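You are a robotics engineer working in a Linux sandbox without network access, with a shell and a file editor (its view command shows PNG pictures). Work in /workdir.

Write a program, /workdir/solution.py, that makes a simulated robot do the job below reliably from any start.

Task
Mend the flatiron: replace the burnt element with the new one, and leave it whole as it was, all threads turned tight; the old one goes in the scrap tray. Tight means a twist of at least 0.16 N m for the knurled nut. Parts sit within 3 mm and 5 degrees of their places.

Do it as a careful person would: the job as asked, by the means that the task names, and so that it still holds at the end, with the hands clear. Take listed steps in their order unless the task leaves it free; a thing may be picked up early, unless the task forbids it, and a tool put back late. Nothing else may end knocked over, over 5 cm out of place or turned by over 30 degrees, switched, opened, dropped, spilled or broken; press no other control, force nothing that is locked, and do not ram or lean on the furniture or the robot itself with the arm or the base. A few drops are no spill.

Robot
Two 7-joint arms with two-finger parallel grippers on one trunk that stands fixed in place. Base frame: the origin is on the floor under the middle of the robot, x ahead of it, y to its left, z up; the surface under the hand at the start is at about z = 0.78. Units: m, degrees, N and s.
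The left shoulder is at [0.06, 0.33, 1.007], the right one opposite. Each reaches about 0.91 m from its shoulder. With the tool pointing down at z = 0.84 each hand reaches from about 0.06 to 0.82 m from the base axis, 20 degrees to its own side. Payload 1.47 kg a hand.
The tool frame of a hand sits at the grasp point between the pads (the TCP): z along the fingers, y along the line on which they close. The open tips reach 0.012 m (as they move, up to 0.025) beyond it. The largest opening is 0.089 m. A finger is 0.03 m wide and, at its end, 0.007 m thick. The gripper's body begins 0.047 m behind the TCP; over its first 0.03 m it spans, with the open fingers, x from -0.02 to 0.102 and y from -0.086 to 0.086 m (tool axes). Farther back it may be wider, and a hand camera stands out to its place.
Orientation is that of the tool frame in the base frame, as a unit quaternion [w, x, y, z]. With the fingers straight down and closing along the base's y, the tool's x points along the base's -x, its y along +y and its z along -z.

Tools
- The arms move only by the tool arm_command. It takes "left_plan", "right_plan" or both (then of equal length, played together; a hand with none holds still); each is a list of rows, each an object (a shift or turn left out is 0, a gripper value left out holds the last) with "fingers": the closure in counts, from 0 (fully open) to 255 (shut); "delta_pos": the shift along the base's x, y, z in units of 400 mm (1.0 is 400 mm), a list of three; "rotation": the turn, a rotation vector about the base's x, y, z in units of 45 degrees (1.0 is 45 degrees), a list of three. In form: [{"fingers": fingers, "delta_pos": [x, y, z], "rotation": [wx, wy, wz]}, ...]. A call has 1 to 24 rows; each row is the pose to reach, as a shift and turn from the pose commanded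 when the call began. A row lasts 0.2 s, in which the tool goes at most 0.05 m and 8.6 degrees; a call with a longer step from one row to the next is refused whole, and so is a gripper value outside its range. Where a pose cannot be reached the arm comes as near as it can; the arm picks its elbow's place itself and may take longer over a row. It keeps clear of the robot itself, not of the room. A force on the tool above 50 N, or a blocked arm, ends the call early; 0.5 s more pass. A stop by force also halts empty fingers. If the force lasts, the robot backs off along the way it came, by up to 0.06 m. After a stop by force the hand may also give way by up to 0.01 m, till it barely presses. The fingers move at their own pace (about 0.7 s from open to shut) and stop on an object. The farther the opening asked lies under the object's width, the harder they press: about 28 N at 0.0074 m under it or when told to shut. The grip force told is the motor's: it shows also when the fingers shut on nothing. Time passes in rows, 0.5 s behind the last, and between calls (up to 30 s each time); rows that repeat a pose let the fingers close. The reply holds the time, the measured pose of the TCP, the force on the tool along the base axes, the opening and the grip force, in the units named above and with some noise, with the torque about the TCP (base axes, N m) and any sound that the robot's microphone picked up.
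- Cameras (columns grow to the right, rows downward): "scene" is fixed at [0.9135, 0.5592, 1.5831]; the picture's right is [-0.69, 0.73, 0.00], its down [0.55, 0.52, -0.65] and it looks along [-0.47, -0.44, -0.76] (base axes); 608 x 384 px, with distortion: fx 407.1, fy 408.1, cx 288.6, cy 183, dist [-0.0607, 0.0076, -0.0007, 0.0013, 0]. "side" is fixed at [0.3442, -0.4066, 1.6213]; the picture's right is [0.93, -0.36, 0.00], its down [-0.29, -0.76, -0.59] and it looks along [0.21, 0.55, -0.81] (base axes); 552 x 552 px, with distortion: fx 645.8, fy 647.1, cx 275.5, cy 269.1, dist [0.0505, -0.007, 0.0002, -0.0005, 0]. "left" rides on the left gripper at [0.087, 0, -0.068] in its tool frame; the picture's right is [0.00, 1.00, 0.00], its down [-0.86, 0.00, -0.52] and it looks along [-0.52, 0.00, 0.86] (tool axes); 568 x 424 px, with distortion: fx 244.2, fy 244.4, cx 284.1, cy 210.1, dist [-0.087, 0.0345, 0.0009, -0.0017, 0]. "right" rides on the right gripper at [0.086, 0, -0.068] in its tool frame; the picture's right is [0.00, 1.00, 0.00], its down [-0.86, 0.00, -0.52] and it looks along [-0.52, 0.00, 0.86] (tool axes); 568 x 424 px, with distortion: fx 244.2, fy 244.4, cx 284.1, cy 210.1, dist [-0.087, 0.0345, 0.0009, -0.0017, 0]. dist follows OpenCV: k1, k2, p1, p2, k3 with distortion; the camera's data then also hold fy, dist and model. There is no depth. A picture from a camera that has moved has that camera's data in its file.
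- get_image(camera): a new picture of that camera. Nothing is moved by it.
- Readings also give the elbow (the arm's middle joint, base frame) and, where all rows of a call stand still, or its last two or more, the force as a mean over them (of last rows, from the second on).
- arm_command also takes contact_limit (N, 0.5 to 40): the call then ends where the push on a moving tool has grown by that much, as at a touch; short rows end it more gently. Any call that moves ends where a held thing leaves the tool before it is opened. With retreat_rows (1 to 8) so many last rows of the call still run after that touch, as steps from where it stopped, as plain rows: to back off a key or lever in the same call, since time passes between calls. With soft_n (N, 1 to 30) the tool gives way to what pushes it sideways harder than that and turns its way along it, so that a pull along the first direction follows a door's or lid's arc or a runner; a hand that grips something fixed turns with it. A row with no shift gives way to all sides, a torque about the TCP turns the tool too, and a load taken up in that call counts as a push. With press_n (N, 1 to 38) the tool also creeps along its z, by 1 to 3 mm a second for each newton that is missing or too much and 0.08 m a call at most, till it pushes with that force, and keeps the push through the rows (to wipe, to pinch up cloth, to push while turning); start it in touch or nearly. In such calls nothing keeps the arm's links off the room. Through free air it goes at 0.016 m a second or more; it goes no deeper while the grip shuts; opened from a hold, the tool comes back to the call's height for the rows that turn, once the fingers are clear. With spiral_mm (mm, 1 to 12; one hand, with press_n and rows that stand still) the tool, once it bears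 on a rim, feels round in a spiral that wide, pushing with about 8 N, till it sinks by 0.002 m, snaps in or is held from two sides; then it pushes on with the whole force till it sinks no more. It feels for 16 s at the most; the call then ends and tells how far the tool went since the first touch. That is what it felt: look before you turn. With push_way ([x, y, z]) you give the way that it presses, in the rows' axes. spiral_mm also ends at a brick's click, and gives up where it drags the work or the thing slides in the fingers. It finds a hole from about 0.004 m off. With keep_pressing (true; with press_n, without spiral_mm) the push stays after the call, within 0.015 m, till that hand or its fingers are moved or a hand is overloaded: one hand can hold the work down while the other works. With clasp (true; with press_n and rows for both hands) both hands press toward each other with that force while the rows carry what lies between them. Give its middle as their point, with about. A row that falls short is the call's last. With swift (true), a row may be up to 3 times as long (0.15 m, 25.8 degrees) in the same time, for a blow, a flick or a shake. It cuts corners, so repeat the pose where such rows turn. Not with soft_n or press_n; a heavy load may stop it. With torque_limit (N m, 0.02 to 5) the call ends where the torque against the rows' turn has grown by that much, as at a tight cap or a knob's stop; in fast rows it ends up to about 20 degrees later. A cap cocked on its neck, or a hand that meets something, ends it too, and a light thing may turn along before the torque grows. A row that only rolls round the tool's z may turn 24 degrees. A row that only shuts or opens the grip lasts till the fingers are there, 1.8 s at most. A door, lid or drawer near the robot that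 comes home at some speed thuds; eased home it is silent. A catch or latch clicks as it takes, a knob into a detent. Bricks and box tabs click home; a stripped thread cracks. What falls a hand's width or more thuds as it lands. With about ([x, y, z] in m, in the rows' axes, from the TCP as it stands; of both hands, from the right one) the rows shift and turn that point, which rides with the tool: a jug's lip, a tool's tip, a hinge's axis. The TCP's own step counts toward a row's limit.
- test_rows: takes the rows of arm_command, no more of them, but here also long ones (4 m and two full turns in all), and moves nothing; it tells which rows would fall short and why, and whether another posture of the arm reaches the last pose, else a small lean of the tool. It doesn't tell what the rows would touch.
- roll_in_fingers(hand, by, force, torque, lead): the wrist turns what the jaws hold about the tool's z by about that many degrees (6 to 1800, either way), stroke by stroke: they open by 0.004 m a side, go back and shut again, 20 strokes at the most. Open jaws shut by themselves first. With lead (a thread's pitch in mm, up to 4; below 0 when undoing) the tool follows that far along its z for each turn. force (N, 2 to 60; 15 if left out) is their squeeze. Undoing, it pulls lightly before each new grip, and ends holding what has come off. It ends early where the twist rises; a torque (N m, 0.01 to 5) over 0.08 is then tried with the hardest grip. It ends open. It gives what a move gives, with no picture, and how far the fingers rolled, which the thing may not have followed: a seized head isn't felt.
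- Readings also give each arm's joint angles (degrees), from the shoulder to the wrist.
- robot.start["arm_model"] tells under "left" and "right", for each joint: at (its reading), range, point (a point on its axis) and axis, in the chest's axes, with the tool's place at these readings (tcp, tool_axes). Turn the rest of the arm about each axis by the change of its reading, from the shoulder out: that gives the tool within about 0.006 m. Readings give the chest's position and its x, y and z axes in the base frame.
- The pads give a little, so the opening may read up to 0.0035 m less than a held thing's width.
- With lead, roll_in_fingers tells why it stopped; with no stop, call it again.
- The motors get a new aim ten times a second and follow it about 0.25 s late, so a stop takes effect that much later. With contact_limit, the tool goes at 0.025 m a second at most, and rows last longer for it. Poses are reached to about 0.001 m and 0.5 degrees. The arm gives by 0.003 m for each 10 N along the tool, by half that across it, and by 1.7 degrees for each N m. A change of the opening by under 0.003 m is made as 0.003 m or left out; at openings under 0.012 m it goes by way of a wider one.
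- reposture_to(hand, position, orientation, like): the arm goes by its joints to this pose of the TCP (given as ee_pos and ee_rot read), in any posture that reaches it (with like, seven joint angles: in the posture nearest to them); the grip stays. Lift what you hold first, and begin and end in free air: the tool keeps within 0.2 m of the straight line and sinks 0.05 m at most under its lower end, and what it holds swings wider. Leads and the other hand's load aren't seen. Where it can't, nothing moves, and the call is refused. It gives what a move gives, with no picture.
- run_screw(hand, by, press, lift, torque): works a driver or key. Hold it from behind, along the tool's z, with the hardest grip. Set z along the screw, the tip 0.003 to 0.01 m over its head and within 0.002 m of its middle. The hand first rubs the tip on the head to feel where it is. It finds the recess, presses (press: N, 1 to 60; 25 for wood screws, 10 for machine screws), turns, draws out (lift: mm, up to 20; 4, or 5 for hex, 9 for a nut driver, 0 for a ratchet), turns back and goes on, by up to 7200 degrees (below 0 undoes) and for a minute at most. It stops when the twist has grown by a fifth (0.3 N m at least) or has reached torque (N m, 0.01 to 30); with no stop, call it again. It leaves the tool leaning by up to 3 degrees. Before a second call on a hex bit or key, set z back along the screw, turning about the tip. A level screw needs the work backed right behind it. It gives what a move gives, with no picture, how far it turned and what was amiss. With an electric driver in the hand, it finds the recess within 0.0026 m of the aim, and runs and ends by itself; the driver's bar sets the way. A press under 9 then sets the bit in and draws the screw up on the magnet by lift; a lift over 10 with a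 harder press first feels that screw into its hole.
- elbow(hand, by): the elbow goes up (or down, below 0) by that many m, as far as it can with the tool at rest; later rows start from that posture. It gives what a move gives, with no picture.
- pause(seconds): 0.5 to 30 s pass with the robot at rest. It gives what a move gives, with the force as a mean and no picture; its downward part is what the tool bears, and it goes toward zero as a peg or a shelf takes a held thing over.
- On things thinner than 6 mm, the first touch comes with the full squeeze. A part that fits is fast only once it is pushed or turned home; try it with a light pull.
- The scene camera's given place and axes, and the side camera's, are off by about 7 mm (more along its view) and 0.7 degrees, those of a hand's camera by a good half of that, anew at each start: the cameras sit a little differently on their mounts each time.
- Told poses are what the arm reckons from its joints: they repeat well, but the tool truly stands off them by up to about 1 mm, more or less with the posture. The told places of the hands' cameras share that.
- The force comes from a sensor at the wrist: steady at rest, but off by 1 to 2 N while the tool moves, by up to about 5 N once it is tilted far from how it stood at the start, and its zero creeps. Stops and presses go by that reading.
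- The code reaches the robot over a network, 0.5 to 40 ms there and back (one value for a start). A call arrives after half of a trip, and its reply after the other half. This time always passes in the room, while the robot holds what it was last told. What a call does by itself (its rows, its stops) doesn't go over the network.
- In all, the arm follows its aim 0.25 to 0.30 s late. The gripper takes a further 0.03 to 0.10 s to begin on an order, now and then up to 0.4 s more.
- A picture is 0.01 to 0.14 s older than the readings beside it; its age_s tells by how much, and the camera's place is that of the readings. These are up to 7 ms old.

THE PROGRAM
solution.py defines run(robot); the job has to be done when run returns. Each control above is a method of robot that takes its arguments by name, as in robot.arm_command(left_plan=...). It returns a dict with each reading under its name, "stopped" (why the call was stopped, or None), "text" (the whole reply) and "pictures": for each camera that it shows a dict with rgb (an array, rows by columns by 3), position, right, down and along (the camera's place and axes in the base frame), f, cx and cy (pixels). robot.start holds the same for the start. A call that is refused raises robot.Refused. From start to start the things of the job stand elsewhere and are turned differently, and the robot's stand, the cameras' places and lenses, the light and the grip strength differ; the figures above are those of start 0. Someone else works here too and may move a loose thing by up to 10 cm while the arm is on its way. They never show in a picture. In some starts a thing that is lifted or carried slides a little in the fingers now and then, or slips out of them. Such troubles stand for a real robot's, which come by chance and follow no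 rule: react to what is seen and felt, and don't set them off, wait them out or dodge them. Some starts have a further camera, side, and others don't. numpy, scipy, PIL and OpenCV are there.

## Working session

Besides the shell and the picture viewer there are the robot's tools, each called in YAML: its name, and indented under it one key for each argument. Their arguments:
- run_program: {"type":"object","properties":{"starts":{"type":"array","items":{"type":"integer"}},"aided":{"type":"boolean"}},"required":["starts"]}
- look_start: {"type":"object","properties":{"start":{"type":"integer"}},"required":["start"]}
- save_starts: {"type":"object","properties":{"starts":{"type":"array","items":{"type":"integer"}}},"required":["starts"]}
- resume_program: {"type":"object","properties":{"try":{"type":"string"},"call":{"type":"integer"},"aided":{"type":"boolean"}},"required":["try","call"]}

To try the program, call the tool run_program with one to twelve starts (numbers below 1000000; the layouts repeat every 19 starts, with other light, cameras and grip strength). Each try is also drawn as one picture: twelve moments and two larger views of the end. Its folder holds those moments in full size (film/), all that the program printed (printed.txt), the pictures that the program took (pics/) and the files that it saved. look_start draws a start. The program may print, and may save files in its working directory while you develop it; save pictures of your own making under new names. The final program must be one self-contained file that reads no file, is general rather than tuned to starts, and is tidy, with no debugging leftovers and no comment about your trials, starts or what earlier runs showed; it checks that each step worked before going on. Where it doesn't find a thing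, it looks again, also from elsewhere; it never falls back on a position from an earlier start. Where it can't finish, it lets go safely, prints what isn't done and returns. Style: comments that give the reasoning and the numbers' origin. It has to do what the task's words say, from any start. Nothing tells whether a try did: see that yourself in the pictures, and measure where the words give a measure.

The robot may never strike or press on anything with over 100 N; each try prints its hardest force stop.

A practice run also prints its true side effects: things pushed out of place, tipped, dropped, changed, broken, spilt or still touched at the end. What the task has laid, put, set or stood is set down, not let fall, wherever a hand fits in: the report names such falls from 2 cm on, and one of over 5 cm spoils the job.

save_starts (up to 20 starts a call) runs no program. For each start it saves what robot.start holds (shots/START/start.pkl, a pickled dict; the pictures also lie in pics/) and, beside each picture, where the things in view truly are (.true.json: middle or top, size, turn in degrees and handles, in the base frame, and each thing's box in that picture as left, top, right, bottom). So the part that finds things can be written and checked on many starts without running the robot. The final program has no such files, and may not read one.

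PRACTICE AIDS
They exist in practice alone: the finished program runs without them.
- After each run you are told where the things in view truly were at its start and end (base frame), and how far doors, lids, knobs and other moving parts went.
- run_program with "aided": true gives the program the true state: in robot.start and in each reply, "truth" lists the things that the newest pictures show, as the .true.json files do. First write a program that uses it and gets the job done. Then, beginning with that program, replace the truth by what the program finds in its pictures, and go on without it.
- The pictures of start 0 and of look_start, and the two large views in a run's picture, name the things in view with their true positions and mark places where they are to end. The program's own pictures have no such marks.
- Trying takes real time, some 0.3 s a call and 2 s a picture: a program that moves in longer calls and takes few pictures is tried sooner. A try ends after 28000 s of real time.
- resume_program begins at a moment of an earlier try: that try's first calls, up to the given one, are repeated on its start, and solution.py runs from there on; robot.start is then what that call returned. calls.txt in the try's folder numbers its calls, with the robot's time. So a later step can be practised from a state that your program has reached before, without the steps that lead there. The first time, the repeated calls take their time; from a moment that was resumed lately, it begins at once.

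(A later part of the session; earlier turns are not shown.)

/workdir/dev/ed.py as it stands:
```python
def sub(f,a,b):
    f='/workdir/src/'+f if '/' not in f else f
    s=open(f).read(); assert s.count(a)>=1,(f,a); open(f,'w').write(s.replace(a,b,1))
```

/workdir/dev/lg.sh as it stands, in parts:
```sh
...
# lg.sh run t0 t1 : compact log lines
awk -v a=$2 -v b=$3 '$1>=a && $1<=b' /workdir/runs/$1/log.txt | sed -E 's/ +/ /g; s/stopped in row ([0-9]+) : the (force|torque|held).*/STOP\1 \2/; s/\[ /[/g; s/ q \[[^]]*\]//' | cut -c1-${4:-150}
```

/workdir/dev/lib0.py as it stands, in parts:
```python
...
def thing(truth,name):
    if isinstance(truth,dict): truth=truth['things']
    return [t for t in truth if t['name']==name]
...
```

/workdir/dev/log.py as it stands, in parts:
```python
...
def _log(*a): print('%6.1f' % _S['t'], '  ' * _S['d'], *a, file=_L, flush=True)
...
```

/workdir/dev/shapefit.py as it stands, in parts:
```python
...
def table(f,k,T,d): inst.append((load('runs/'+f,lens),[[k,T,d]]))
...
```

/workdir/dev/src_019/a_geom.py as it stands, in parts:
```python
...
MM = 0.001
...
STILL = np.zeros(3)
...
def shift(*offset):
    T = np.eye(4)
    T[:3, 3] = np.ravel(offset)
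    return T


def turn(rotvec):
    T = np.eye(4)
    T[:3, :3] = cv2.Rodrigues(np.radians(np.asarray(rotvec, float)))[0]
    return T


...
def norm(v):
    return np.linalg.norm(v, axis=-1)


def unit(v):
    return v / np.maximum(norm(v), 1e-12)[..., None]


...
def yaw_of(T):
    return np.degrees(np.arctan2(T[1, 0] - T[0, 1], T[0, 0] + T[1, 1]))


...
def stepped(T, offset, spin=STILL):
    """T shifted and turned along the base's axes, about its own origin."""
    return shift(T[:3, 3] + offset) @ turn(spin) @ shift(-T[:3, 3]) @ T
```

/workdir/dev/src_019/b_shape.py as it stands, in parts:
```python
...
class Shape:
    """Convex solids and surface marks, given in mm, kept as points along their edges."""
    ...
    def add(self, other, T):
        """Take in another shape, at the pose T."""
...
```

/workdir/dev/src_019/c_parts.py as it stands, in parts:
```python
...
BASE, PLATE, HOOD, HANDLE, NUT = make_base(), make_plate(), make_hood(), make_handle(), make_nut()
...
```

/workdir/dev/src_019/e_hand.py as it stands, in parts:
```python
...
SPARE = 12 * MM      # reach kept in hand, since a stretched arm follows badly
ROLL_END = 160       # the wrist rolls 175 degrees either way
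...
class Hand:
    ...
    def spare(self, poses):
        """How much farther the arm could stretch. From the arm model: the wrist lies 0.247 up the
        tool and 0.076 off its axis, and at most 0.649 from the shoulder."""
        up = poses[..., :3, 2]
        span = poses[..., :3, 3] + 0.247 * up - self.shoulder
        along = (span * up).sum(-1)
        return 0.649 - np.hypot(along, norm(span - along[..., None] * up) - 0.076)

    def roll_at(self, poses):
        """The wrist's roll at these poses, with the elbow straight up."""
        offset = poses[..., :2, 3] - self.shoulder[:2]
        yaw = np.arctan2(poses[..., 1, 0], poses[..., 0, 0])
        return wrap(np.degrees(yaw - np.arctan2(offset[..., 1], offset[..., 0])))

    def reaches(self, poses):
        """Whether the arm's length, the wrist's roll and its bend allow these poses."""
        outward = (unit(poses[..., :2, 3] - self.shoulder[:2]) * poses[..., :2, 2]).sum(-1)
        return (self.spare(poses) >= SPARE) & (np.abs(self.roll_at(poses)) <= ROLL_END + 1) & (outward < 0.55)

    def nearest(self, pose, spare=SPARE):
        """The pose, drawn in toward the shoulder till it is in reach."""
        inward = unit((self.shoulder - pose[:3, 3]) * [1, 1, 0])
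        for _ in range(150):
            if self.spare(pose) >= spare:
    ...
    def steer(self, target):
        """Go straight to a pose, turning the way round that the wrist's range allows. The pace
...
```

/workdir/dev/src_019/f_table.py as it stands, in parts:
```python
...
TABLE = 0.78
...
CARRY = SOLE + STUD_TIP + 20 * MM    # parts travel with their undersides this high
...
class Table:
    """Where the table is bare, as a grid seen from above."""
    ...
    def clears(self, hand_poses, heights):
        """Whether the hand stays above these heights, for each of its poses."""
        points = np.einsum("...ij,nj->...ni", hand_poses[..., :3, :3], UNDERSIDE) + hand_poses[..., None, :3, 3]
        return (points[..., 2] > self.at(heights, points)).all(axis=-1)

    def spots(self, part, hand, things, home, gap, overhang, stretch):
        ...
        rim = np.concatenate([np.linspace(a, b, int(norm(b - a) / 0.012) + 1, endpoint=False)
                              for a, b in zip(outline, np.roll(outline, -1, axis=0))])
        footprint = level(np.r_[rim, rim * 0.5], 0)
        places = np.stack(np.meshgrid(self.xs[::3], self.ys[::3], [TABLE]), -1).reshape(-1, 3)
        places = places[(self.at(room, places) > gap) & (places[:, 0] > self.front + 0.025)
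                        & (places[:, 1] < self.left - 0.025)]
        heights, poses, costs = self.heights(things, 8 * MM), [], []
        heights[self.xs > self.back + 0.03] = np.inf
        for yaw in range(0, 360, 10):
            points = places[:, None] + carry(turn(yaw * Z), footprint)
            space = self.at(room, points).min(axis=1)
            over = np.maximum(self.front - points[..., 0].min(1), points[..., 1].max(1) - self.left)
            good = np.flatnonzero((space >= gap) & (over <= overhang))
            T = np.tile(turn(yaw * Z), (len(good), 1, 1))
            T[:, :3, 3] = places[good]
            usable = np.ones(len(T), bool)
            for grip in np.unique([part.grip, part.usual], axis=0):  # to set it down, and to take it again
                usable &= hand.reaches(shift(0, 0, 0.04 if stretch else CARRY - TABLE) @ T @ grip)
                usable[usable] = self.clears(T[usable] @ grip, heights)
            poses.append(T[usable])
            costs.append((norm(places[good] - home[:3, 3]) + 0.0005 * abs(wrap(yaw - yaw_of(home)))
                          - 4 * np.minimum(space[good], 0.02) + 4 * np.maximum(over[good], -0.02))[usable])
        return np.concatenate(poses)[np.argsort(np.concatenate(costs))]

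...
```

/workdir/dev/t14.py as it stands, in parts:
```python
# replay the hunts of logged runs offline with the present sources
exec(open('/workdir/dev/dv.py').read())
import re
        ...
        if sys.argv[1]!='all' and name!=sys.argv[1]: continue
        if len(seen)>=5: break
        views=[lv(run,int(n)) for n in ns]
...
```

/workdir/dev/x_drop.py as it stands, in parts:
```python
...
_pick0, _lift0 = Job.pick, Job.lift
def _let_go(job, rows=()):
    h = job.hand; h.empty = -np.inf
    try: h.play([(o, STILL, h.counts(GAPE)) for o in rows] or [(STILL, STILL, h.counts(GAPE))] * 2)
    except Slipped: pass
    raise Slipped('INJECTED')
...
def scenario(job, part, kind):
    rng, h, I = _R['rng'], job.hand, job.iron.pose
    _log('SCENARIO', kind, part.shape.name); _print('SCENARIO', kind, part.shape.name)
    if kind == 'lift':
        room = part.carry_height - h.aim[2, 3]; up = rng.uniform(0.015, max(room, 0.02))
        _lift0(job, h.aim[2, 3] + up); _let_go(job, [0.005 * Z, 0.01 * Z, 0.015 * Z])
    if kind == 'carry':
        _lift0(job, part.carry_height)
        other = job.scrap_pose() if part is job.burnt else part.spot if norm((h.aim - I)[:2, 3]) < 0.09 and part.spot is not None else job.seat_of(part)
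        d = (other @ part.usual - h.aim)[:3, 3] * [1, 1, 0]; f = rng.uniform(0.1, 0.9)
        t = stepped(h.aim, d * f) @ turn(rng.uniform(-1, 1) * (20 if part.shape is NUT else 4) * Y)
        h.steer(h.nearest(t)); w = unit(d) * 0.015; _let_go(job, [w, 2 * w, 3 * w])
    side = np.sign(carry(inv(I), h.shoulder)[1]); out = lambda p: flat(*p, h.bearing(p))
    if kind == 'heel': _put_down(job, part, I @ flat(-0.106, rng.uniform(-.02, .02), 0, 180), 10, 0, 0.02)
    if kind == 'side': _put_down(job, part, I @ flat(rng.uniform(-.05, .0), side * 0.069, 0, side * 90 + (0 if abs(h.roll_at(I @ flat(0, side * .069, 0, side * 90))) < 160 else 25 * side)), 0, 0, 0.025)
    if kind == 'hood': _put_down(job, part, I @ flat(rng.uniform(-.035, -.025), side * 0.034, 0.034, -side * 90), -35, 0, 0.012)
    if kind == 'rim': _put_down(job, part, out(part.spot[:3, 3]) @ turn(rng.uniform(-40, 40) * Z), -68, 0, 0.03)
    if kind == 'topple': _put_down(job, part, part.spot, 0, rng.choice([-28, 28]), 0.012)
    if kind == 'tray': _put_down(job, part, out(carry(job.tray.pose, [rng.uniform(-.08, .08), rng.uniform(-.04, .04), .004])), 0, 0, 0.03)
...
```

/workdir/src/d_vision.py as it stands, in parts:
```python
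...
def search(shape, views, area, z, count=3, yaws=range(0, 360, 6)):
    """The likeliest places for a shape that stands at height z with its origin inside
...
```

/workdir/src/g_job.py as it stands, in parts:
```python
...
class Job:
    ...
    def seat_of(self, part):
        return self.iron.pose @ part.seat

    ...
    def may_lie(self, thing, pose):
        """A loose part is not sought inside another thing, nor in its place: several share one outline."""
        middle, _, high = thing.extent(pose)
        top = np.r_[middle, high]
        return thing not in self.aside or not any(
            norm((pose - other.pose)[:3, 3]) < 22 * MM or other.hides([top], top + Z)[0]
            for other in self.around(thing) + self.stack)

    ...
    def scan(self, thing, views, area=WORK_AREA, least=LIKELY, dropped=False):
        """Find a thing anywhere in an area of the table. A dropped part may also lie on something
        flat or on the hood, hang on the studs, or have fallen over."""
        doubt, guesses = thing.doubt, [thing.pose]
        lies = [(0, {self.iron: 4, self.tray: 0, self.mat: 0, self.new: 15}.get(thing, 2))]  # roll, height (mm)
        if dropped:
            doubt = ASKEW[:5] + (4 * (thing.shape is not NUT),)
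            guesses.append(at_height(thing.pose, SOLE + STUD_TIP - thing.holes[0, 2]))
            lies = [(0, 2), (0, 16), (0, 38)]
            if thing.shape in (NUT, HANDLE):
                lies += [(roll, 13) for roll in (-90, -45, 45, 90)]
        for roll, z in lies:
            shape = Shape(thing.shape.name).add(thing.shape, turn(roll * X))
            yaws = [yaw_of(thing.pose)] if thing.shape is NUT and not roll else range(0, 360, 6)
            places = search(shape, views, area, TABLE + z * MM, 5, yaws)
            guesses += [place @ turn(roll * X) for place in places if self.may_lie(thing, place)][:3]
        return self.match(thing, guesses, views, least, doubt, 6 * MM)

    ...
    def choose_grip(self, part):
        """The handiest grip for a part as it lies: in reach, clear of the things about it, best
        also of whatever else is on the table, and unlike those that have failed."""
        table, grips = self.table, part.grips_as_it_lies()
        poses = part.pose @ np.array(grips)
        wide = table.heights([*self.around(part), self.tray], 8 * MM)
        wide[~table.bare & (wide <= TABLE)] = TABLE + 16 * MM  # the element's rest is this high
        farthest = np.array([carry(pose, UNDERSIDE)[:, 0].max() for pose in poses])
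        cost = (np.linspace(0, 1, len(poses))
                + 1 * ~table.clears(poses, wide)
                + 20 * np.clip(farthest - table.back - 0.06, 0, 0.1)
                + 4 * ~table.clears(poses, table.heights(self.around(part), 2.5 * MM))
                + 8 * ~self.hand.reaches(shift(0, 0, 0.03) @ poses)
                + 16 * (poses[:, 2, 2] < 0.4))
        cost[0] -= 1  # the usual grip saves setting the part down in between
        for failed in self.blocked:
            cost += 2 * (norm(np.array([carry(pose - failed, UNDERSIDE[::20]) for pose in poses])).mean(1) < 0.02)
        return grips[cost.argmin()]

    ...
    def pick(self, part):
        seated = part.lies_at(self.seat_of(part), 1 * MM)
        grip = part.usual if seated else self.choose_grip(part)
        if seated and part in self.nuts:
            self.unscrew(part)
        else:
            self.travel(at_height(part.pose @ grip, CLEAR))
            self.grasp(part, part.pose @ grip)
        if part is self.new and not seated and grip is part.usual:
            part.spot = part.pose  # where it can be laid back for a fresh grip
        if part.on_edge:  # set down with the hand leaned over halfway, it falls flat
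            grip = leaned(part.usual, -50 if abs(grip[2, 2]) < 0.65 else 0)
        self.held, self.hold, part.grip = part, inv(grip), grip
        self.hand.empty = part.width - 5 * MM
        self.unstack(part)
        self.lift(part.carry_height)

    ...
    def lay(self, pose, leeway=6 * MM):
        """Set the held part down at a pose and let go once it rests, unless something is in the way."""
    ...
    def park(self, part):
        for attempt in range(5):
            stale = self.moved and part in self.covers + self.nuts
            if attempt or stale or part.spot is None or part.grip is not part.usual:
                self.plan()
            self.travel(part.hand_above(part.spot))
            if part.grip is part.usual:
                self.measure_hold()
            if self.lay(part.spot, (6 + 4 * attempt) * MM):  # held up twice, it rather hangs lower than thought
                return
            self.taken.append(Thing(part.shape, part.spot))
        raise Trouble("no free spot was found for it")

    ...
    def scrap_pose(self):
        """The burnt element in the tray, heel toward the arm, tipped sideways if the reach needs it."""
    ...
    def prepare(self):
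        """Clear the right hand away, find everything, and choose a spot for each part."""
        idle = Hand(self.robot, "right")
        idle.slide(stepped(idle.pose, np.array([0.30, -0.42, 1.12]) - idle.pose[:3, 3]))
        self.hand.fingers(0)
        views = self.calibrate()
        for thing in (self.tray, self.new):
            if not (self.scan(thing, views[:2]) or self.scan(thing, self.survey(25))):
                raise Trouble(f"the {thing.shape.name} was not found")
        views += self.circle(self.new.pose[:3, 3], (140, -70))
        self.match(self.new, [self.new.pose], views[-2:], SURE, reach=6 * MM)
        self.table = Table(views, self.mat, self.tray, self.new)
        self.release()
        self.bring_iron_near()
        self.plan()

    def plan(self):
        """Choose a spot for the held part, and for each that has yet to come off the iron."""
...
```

View /workdir/runs/021_start203/film.png

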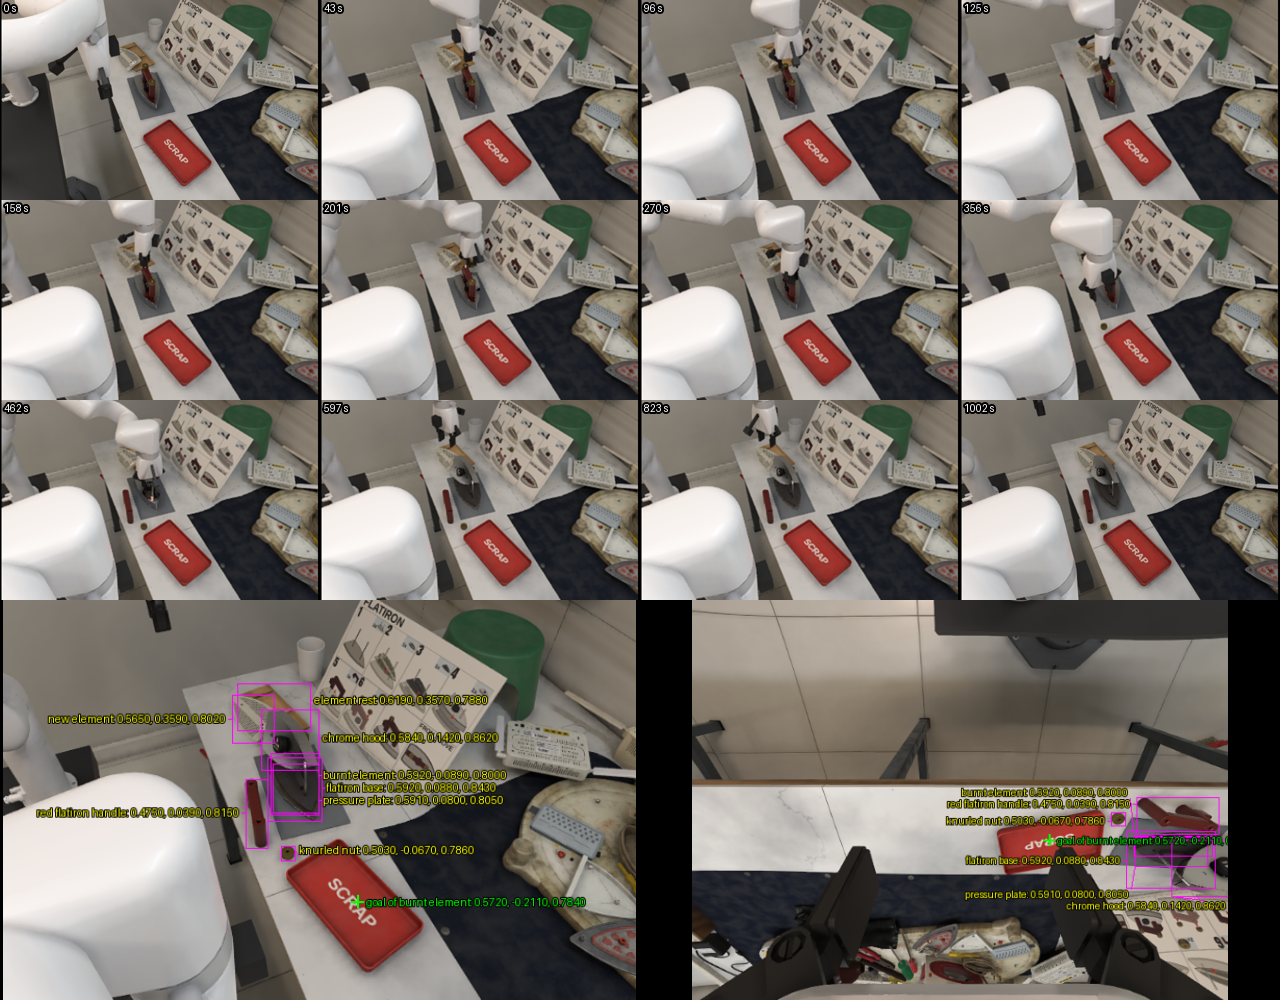

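```bash
cd /workdir; f() { awk -v p="$2" '$0~p{f=1} f' runs/021_start$1/log.txt | grep -E "FIT|GRIP|PRINT|SCEN|HUNT|GRASP|stopped|reach" | sed -E 's/ +/ /g; s/ lag.*op/ op/; s/ q \[[^]]*\]//' | cut -c1-135 | head -$3; }; echo == 4; f 4 "SCENARIO carry nut" 22; echo == 207; f 207 "SCENARIO lift burnt" 22; echo == 200;  grep -B6 -A3 "SCENARIO lift nut" runs/021_start200/log.txt | sed -E 's/ +/ /g' | cut -c1-100; grep "front" runs/021_start200/log.txt | tail -1 | cut -c1-200; echo == 1;  grep -B3 -A5 "SCENARIO lift handle" runs/021_start1/log.txt | sed -E 's/ +/ /g' | cut -c1-100; grep "front" runs/021_start1/log.txt | tail -1 | cut -c1-200
```

```text
== 4
 159.7 SCENARIO carry nut
 163.9 PRINT nut: INJECTED
 163.9 HUNT nut
 180.2 FIT nut [10, 11, 12] g8 score 0.24 tone 0.53 seen 196 (618.5 386.6 792.2 | 153.9 2.2 -19.3) ERR [-16.6 119.9 -96.2] yaw 160.2 ti
 199.7 FIT nut [10, 11, 12, 13, 14] g23 score 0.47 tone 0.56 seen 262 (575.3 533.5 786.9 | 20.1 4.1 -43.4) ERR [ -59.8 272.5 -102.7] ya
 199.7 GRIP -1 (-1.1 -11.1 17.8 | 84.1 -43.6 -0.0) -> (574.2 537.5 807.5 | 105.8 0.0 0.0)
 237.1 FIT nut [15] g1 score 0.20 tone 0.36 seen 87 (575.5 533.6 786.9 | 20.1 4.1 -43.4) ERR [ -59.6 272.6 -102.8] yaw 27.7 tilt 6
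 237.1 FIT nut [15] g4 score 0.21 tone 0.37 seen 87 (574.8 537.4 782.0 | 21.7 -0.0 0.0) ERR [ -59.2 272.4 -106. ] yaw 27.7 tilt 6
 237.1 FIT nut [15] g1 score 0.22 tone 0.37 seen 87 (574.4 536.4 780.0 | 21.7 0.0 0.0) ERR [ -59.6 271.4 -108. ] yaw 27.7 tilt 6
 237.1 HUNT nut
 252.3 FIT nut [16, 17, 18] g23 score 0.37 tone 0.48 seen 233 (635.0 553.2 793.3 | 14.8 0.2 -99.8) ERR [ -0.6 293.9 -101.8] yaw 21.1 ti
 271.1 FIT nut [16, 17, 18, 19, 20] g23 score 0.32 tone 0.59 seen 412 (569.9 552.4 795.7 | -165.8 0.2 -99.0) ERR [-62.7 281.7 -99.2] ya
 271.1 GRIP -1 (-0.0 -13.6 3.8 | -90.2 -81.0 180.0) -> (571.3 546.7 808.6 | -75.8 0.0 0.0)
 305.2 FIT nut [21] g1 score 0.31 tone 0.58 seen 89 (569.6 552.4 795.8 | -165.8 0.2 -99.1) ERR [-62.9 281.7 -99.2] yaw -159.6 tilt 6
 305.2 FIT nut [21] g4 score 0.31 tone 0.58 seen 89 (569.5 552.3 795.8 | -165.8 0.2 -99.1) ERR [-63. 281.6 -99.1] yaw -159.6 tilt 6
 305.2 GRIP -1 (-0.0 -13.6 3.8 | -90.2 -80.9 -180.0) -> (571.0 546.6 808.7 | -75.8 0.0 0.0)
 306.9 GRASP nut
 313.7 . (571.1 546.5 818.5 | -75.8 0.2 0.0) opped in row 5 : the force on the tool changed by as much as was asked; the commanded pose
 313.7 PRINT nut: the fingers did not get round it
 316.0 HUNT nut
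 327.8 FIT nut [22, 23, 24] g23 score 0.33 tone 0.48 seen 250 (634.5 571.0 797.3 | -165.4 -0.0 -91.7) ERR [ 2. 300.2 -96.9] yaw -159.4 
 348.3 FIT nut [22, 23, 24, 25, 26] g23 score 0.33 tone 0.55 seen 286 (571.0 541.3 793.3 | -165.5 0.1 86.9) ERR [ -64.5 282.1 -100.4] y
== 207
 693.1 SCENARIO lift burnt element
 701.2 PRINT burnt element: INJECTED
 702.4 GRASP burnt element
 710.7 PRINT burnt element: the fingers did not get round it
 713.6 HUNT burnt element
 725.0 FIT burnt element [41, 42, 43] g11 score 0.39 tone 0.69 seen 756 (780.8 254.3 790.5 | -91.9 4.1 -3.1) ERR [ 2. 0.2 13.9] yaw 0.2
 746.5 FIT burnt element [41, 42, 43, 44, 45] g11 score 0.39 tone 0.72 seen 966 (780.8 254.2 790.6 | -91.9 4.1 -3.2) ERR [ 2. 0.2 13.9]
 781.8 FIT scrap tray [46] g1 score 0.60 tone 0.50 seen 92 (630.8 -83.6 779.9 | -95.3 0.0 0.0) ERR [-0.2 1.4 -0.1] yaw -0.3 tilt 0
 789.7 FIT burnt element [47] g1 score 0.35 tone 0.73 seen 210 (780.6 254.3 790.4 | -91.9 4.1 -3.2) ERR [ 1.7 0.2 13.8] yaw 0.3 tilt 17
 789.7 FIT burnt element [47] g4 score 0.35 tone 0.73 seen 210 (780.6 254.3 790.4 | -91.9 4.1 -3.2) ERR [ 1.7 0.2 13.8] yaw 0.3 tilt 17
 793.6 GRASP burnt element
 801.7 PRINT burnt element: the fingers did not get round it
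 805.7 HUNT burnt element
 828.6 FIT burnt element [48, 49, 50, 51, 52] g11 score 0.40 tone 0.75 seen 1309 (780.7 254.7 790.3 | -92.0 3.8 -2.9) ERR [ 1.8 0.6 13.
 863.7 FIT scrap tray [53] g1 score 0.61 tone 0.50 seen 92 (631.1 -83.0 779.8 | -95.4 0.0 0.0) ERR [ 0.1 2. -0.2] yaw -0.4 tilt 0
 863.7 GRIP 1 (-79.0 0.0 30.0 | 0.0 0.0 0.0) -> (784.9 331.4 825.4 | -92.0 3.8 -2.9)
 871.5 FIT burnt element [54] g1 score 0.37 tone 0.78 seen 222 (781.0 254.4 790.2 | -92.0 3.8 -2.9) ERR [ 2. 0.4 13.6] yaw 0.1 tilt 176
 871.5 FIT burnt element [54] g4 score 0.37 tone 0.78 seen 222 (780.9 254.4 790.2 | -92.0 3.8 -2.9) ERR [ 2. 0.4 13.6] yaw 0.1 tilt 176
 875.3 GRASP burnt element
 883.6 PRINT burnt element: the fingers did not get round it
 887.4 HUNT burnt element
 911.6 FIT burnt element [55, 56, 57, 58, 59] g11 score 0.39 tone 0.73 seen 1330 (780.7 254.5 790.5 | -91.9 4.1 -3.0) ERR [ 1.9 0.5 13.
== 200
1017.1 FIT nut [69] g1 score 0.65 tone 0.92 seen 87 (645.2 509.4 780.0 | -79.8 0.0 0.0) ERR [0.2 0.4
1017.1 PICK nut
1017.1 GRASP nut
1023.1 . (645.2 509.4 831.5 | -79.8 -0.1 -0.2) lag [-0. 0. -0.6] F [-0.2 0.3 -0.2] tz 0.0 op 54.8 0.
1024.8 . (645.1 509.6 808.8 | -79.8 -0.2 -0.0) lag [-0.1 0.2 1.3] F [-1. 0.4 2.3] tz -0.02 op 54.8 0
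1026.2 . (644.9 509.3 807.6 | -79.8 -0.2 -0.1) lag [-0.3 -0.1 0.1] F [-0.4 0. -0.1] tz -0.01 op 25.6
1026.2 SCENARIO lift nut
1028.3 . (645.2 509.2 837.6 | -79.8 -0.2 -0.1) lag [-0. -0.2 0.1] F [ 0. 0.2 -0.8] tz -0.01 op 25.6 
1029.6 . (645.4 509.1 944.4 | -79.8 0.1 -0.1) lag [ 0.2 -0.3 0.7] F [ 0. 0.6 -0.6] tz -0.01 op 25.6 
1030.8 . (645.4 509.3 958.6 | -79.8 0.1 -0.1) lag [ 0.2 -0.1 -0.1] F [-0.1 0.3 -0.3] tz -0.01 op 54.
 435.4        => front 0.580 left 0.550 (607.5 90.0 780.0 | -150.0 0.0 0.0) (645.0 510.0 780.0 | -80.0 0.0 0.0) (742.5 270.0 780.0 | 0.0 0.0 0.0) (607.5 -52.5 780.0 | 100.0 0.0 0.0) (607.5 322.5 780.0
== 1
 802.2 GRASP handle
 808.0 . (525.4 -90.7 853.7 | -79.7 0.1 -0.2) lag [-0.1 0.1 -0.3] F [0.7 0.1 0. ] tz -0.01 op 54.5 0
 809.3 . (525.5 -90.7 853.8 | -79.6 0.1 -0.2) lag [ 0. 0.1 -0.2] F [0.3 0.3 0. ] tz -0.02 op 23.9 28
 809.3 SCENARIO lift handle
 811.4 . (525.4 -90.5 883.7 | -79.7 0.0 -0.2) lag [-0.1 0.3 -0.3] F [ 0.6 0.2 -1.4] tz -0.02 op 23.9
 812.6 . (525.3 -90.9 957.2 | -79.7 0.1 -0.2) lag [-0.2 -0.1 -0.3] F [ 0.4 0.1 -1.3] tz -0.03 op 23.
 813.7 . (525.4 -90.7 972.9 | -79.7 0.0 -0.2) lag [-0.1 0.1 0.4] F [ 0.6 0.2 -0.2] tz -0.02 op 55.2 
 813.7 PRINT handle: INJECTED
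 813.7 RELEASE
 220.5        => front 0.480 left 0.650 (510.0 442.5 780.0 | -10.0 0.0 0.0) (705.0 337.5 780.0 | -70.0 0.0 0.0) (525.0 -90.0 780.0 | -80.0 0.0 0.0) (540.0 112.5 780.0 | 90.0 0.0 0.0) (525.0 322.5 780.
```

```bash
cd /workdir; for s in 14 3 16; do echo == $s; awk '/TRANSFER new/{f=1} f&&/PARK/{g=1} g' runs/021_start$s/log.txt | sed -E 's/ +/ /g; s/ q \[[^]]*\]//; s/stopped in row ([0-9]+) : the (force|torque|held).*/STOP\1 \2/' | cut -c1-130 | head -12 | tail -9; done; grep -h "=> front" runs/021_start14/log.txt | tail -1
```

```text
== 14
 549.2 . (633.1 617.5 965.2 | 60.0 -0.3 -0.0) lag [ 0.1 -0.1 0.3] F [-0.3 0.1 0. ] tz -0.01 op 34.0 27.9 
 549.2 LAY
 554.5 . (633.6 617.3 845.0 | 60.0 0.1 0.1) lag [ 0.6 -0.3 0. ] F [-0.3 -0.1 0. ] tz 0.0 op 34.0 28.1 
 556.4 . (633.1 617.4 824.0 | 59.8 0.5 -0.2) lag [ 0.1 -0.2 9. ] F [-0.3 0.1 0. ] tz -0.01 op 34.0 27.8 STOP7 force
 558.5 . (633.1 617.6 854.2 | 59.8 0.5 -0.2) lag [0. 0.2 0.2] F [-0.3 0.1 -0.3] tz -0.01 op 34.0 27.8 
 560.0 . (633.0 617.8 965.8 | 59.8 0.5 -0.2) lag [-0.1 0.4 0.9] F [-0.2 0. -0.2] tz 0.0 op 34.0 28.4 
 560.0 => False cpu 0.0
 560.0 PLAN
 560.0 PRINT new element: there is no room on the table for the parts
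== 3
 657.5 . (520.1 355.7 966.0 | 0.1 15.2 0.1) lag [0.1 0.2 0. ] F [ 0.5 -0.4 -0.6] tz -0.03 op 34.0 27.6 
 659.6 . (522.0 424.3 966.4 | -49.8 15.2 0.2) lag [-0.1 -0.3 0.4] F [ 0.4 -0.5 -0.6] tz 0.0 op 34.0 27.8 
 659.6 LAY
 664.9 . (522.2 424.5 847.1 | -49.8 15.2 0.2) lag [ 0.1 -0.1 0.3] F [ 0.3 -0.5 -0.3] tz 0.0 op 34.0 27.9 
 666.6 . (522.4 424.6 827.5 | -49.8 15.2 0.2) lag [ 0.3 0. 10.5] F [ 0.3 -0.4 -0.2] tz 0.0 op 34.0 28.1 STOP6 force
 668.7 . (522.4 425.0 858.0 | -49.9 15.0 -0.2) lag [0. 0.4 0.5] F [ 0.7 -0.1 -1. ] tz 0.01 op 34.0 27.8 
 670.1 . (521.7 424.3 966.5 | -49.9 15.0 -0.2) lag [-0.7 -0.3 0.5] F [ 0.4 0. -0.5] tz 0.01 op 34.0 27.7 
 670.1 => False cpu 0.0
 670.1 PLAN
== 16
 678.4 . (505.5 385.1 965.3 | 139.9 -15.1 0.1) lag [ 0.1 -0.3 -0.7] F [-0.4 -0.1 -0.3] tz -0.03 op 34.0 28.1 
 678.4 LAY
 683.8 . (505.6 385.5 846.8 | 140.0 -15.1 0.1) lag [0.2 0.1 0. ] F [-0.7 0.4 -0.4] tz -0.01 op 34.0 28.2 
 685.5 . (505.5 385.5 827.2 | 140.0 -15.0 -0.0) lag [ 0.1 0.1 10.2] F [-0.2 0.2 0.3] tz -0.02 op 34.0 28.3 STOP6 force
 687.6 . (505.3 385.5 857.0 | 140.0 -15.1 0.1) lag [-0.2 0. -0.2] F [-0.1 0.2 -0.4] tz -0.01 op 34.0 27.5 
 689.0 . (505.5 385.3 965.9 | 140.0 -15.1 0.1) lag [ 0. -0.2 -0.1] F [-0.5 0.4 -0.3] tz -0.02 op 34.0 27.9 
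 689.0 => False cpu 0.0
 689.0 PLAN
 689.0 PRINT new element: there is no room on the table for the parts
 546.9        => front 0.430 left 0.650 (675.0 120.0 780.0 | -150.0 0.0 0.0) (540.0 37.5 780.0 | -90.0 0.0 0.0) (465.0 195.0 780.0 | -90.0 0.0 0.0) (472.5 562.5 780.0 | -110.0 0.0 0.0) (495.0 390.0 780.0 | -110.0 0.0 0.0) cpu 0.5
```

```bash
cd /workdir; cat > /tmp/e4.py <<'P'
import sys; sys.path.insert(0,'/workdir/dev')
from ed import sub
g='g_job.py'
sub('e_hand.py','''    def reaches(self, poses):
        """Whether the arm's length, the wrist's roll and its bend allow these poses."""
        outward = (unit(poses[..., :2, 3] - self.shoulder[:2]) * poses[..., :2, 2]).sum(-1)
        return (self.spare(poses) >= SPARE) & (np.abs(self.roll_at(poses)) <= ROLL_END + 1) & (outward < 0.55)
''','''    def reaches(self, poses):
        """Whether the arm's length and the wrist's bend allow these poses."""
        outward = (unit(poses[..., :2, 3] - self.shoulder[:2]) * poses[..., :2, 2]).sum(-1)
        return (self.spare(poses) >= SPARE) & (outward < 0.55)

    def strained(self, poses):
        """Near the end of the wrist's roll, the elbow has to swing aside to make up the rest."""
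        return np.abs(self.roll_at(poses)) > ROLL_END + 1
''')
sub('f_table.py','''                usable &= hand.reaches(shift(0, 0, 0.04 if stretch else CARRY - TABLE) @ T @ grip)
''','''                usable &= hand.reaches(shift(0, 0, 0.04 if stretch else CARRY - TABLE) @ T @ grip)
                usable &= ~hand.strained(T @ grip)
''')
sub('f_table.py','''                          - 4 * np.minimum(space[good], 0.02) + 4 * np.maximum(over[good], -0.02))[usable])''',
'''                          - 4 * np.minimum(space[good], 0.02) + 4 * np.maximum(over[good], -inset))[usable])''')
sub('f_table.py','''        for yaw in range(0, 360, 10):
''','''        inset = 0.09 if part.shape in (NUT, HANDLE) else 0.02  # what can roll or topple keeps off the edge
        for yaw in range(0, 360, 10):
''')
sub(g,'''        cost = (np.linspace(0, 1, len(poses))
                + 1 * ~table.clears(poses, wide)
''','''        cost = (np.linspace(0, 1, len(poses))
                + 0.5 * self.hand.strained(poses)
                + 1 * ~table.clears(poses, wide)
''')
sub(g,'''        cost[0] -= 1  # the usual grip saves setting the part down in between
''','''        # Any but the usual grip means setting the part down in between, and only a nut needs little room.
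        cost[0] -= 1 if part.shape is NUT else 6
''')
sub(g,"            cost += 2 * (norm(","            cost += 4 * (norm(")
sub(g,'''        if part is self.new and not seated and grip is part.usual:
            part.spot = part.pose  # where it can be laid back for a fresh grip
''','')
sub(g,'''        self.table = Table(views, self.mat, self.tray, self.new)
''','''        self.new.spot = self.new.pose
        self.table = Table(views, self.mat, self.tray, self.new)
''')
sub(g,'''            stale = self.moved and part in self.covers + self.nuts
            if attempt or stale or part.spot is None or part.grip is not part.usual:
                self.plan()
''','''            if attempt or self.moved or part.grip is not part.usual or part in (self.burnt, self.new):
                try:
                    self.plan()
                except Trouble:
                    if part.spot is None:  # otherwise its old spot is still the best there is
                        raise
''')
sub(g,'''            if self.lay(part.spot, (6 + 4 * attempt) * MM):  # held up twice, it rather hangs lower than thought
''','''            if self.lay(part.spot, part.droop + (6 + 4 * attempt) * MM):  # it may hang lower than thought
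''')
sub(g,'''            lies = [(0, 2), (0, 16), (0, 38)]
            if thing.shape in (NUT, HANDLE):
                lies += [(roll, 13) for roll in (-90, -45, 45, 90)]
        for roll, z in lies:
            shape = Shape(thing.shape.name).add(thing.shape, turn(roll * X))
            yaws = [yaw_of(thing.pose)] if thing.shape is NUT and not roll else range(0, 360, 6)
            places = search(shape, views, area, TABLE + z * MM, 5, yaws)
            guesses += [place @ turn(roll * X) for place in places if self.may_lie(thing, place)][:3]
''','''            lies = [(STILL, z) for z in (2, 16, 38)] + [(STILL, 108)] * (thing.shape is NUT)
            if thing.shape in (NUT, HANDLE):
                lies += [(roll * X, 13) for roll in (-90, -45, 45, 90)]
            else:
                lies += [(way * tilt, z) for way in (-1, 1) for tilt, z in ((25 * X, 22), (20 * Y, 35), (35 * Y, 60))]
        for tilt, z in lies:
            shape = Shape(thing.shape.name).add(thing.shape, turn(tilt))
            yaws = [yaw_of(thing.pose)] if thing.shape is NUT and not tilt.any() else range(0, 360, 6)
            places = [place @ turn(tilt) for place in search(shape, views, area, TABLE + z * MM, 5, yaws)]
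            guesses += [place for place in places if self.may_lie(thing, place)][:3]
''')
sub(g,'''        lies = [(0, {self.iron: 4, self.tray: 0, self.mat: 0, self.new: 15}.get(thing, 2))]  # roll, height (mm)''',
'''        lies = [(STILL, {self.iron: 4, self.tray: 0, self.mat: 0, self.new: 15}.get(thing, 2))]  # tilt, height (mm)''')
sub(g,'''        """Find a thing anywhere in an area of the table. A dropped part may also lie on something
        flat or on the hood, hang on the studs, or have fallen over."""''','''        """Find a thing anywhere in an area of the table. A dropped part may also lie on something
        flat, on the hood or on the handle, hang on the studs, lean, or have fallen over."""''')
P
python3 /tmp/e4.py; sed -i 's/if len(seen)>=5: break/if len(seen)>=int(os.environ.get("N",5)): break/' dev/t14.py; (N=2 python3 dev/t14.py hood 021_start{203,207,190} > /tmp/o1 2>&1 &  (N=1 python3 dev/t14.py nut 021_start4;  N=2 python3 dev/t14.py hood 021_start12; N=1 python3 dev/t14.py "new element" 021_start{3,16,8,1}) > /tmp/o2 2>&1; wait); cat /tmp/o1 /tmp/o2
```

```text
start203 hood 26 s 0.21 t 0.72 n 290 tilt 26 [ 43.7 -54.5 -37.5] tilt 69 cpu 16
start203 hood 31 s 0.19 t 0.53 n 426 tilt 28 [ 26.9   9.  -41.5] tilt 69 cpu 15
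start207 hood 24 s 0.58 t 0.85 n 411 tilt 7 [ 0.2  1.  -0.2] tilt 7 cpu 15
start207 hood 29 s 0.50 t 0.77 n 451 tilt 7 [ 0.2  1.  -0.3] tilt 7 cpu 15
start190 hood 53 s 0.62 t 0.71 n 463 tilt 0 [ 0.3 -0.9  0. ] tilt 0 cpu 17
start4 nut 10 s 0.68 t 0.65 n 262 tilt 5 [ 0.4  0.4 -0.2] tilt 6 cpu 4
start12 hood 55 s 0.21 t 0.55 n 435 tilt 26 [  8.1 -69.5 -38.1] tilt 69 cpu 17
start12 hood 62 s 0.14 t 0.71 n 353 tilt 23 [ -24.8 -158.1  -42.3] tilt 69 cpu 15
start3 new element 36 s 0.80 t 0.85 n 836 tilt 6 [-0.6  0.2  0.4] tilt 6 cpu 20
start16 new element 35 s 0.82 t 0.78 n 836 tilt 11 [ 0.5 -1.2 -0.2] tilt 11 cpu 19
start8 new element 31 s 0.70 t 0.86 n 819 tilt 7 [-0.6  0.3  0.5] tilt 7 cpu 22
start1 new element 34 s 0.78 t 0.84 n 836 tilt 3 [-0.1 -0.3 -0. ] tilt 2 cpu 20
```

```bash
cd /workdir; cat > /tmp/e5.py <<'P'
import sys; sys.path.insert(0,'/workdir/dev')
from ed import sub
sub('g_job.py',"for tilt, z in ((25 * X, 22), (20 * Y, 35), (35 * Y, 60))]","for tilt, z in ((25 * X, 22), (20 * Y, 35))]")
sub('dev/x_drop.py',"    if kind == 'lift':\n","""    if kind == 'real':
        room = part.carry_height - h.aim[2, 3]; path = min(0.008 + rng.exponential(0.04), 0.2); _log('path %.3f room %.3f' % (path, room))
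        if path < room: _lift0(job, h.aim[2, 3] + path); _let_go(job, [0.003 * Z, 0.006 * Z, 0.01 * Z])
        _lift0(job, part.carry_height)
        other = job.scrap_pose() if part is job.burnt else part.spot if norm((h.aim - I)[:2, 3]) < 0.09 and part.spot is not None else job.seat_of(part)
        w = unit((other @ part.usual - h.aim)[:3, 3] * [1, 1, 0]); h.steer(h.nearest(stepped(h.aim, w * (path - room)))); w *= 0.01; _let_go(job, [w, 2 * w, 3 * w])
    if kind == 'lift':
""")
P
python3 /tmp/e5.py
cat > dev/x_d3.py <<'P'
def make_plan(job, rng):
    keys = [(p, True) for p in job.nuts + job.covers + [job.burnt]] + [(p, False) for p in job.nuts + job.covers + [job.new]]
    return {keys[k]: ['real'] for k in rng.choice(12, 3, False, np.array([2, 2, 1, .5, .5, .5, 1, 1, 1.5, 1, 1, 2]) / 14)}
P
./build.sh && python3 dev/smoke.py 1 | tail -2; ./build.sh dev dev/x_drop.py dev/x_d3.py
```

```text
1568 lines
The flatiron is mended, and the burnt element is in the scrap tray.
675.1999999999995 58
1706 lines
```

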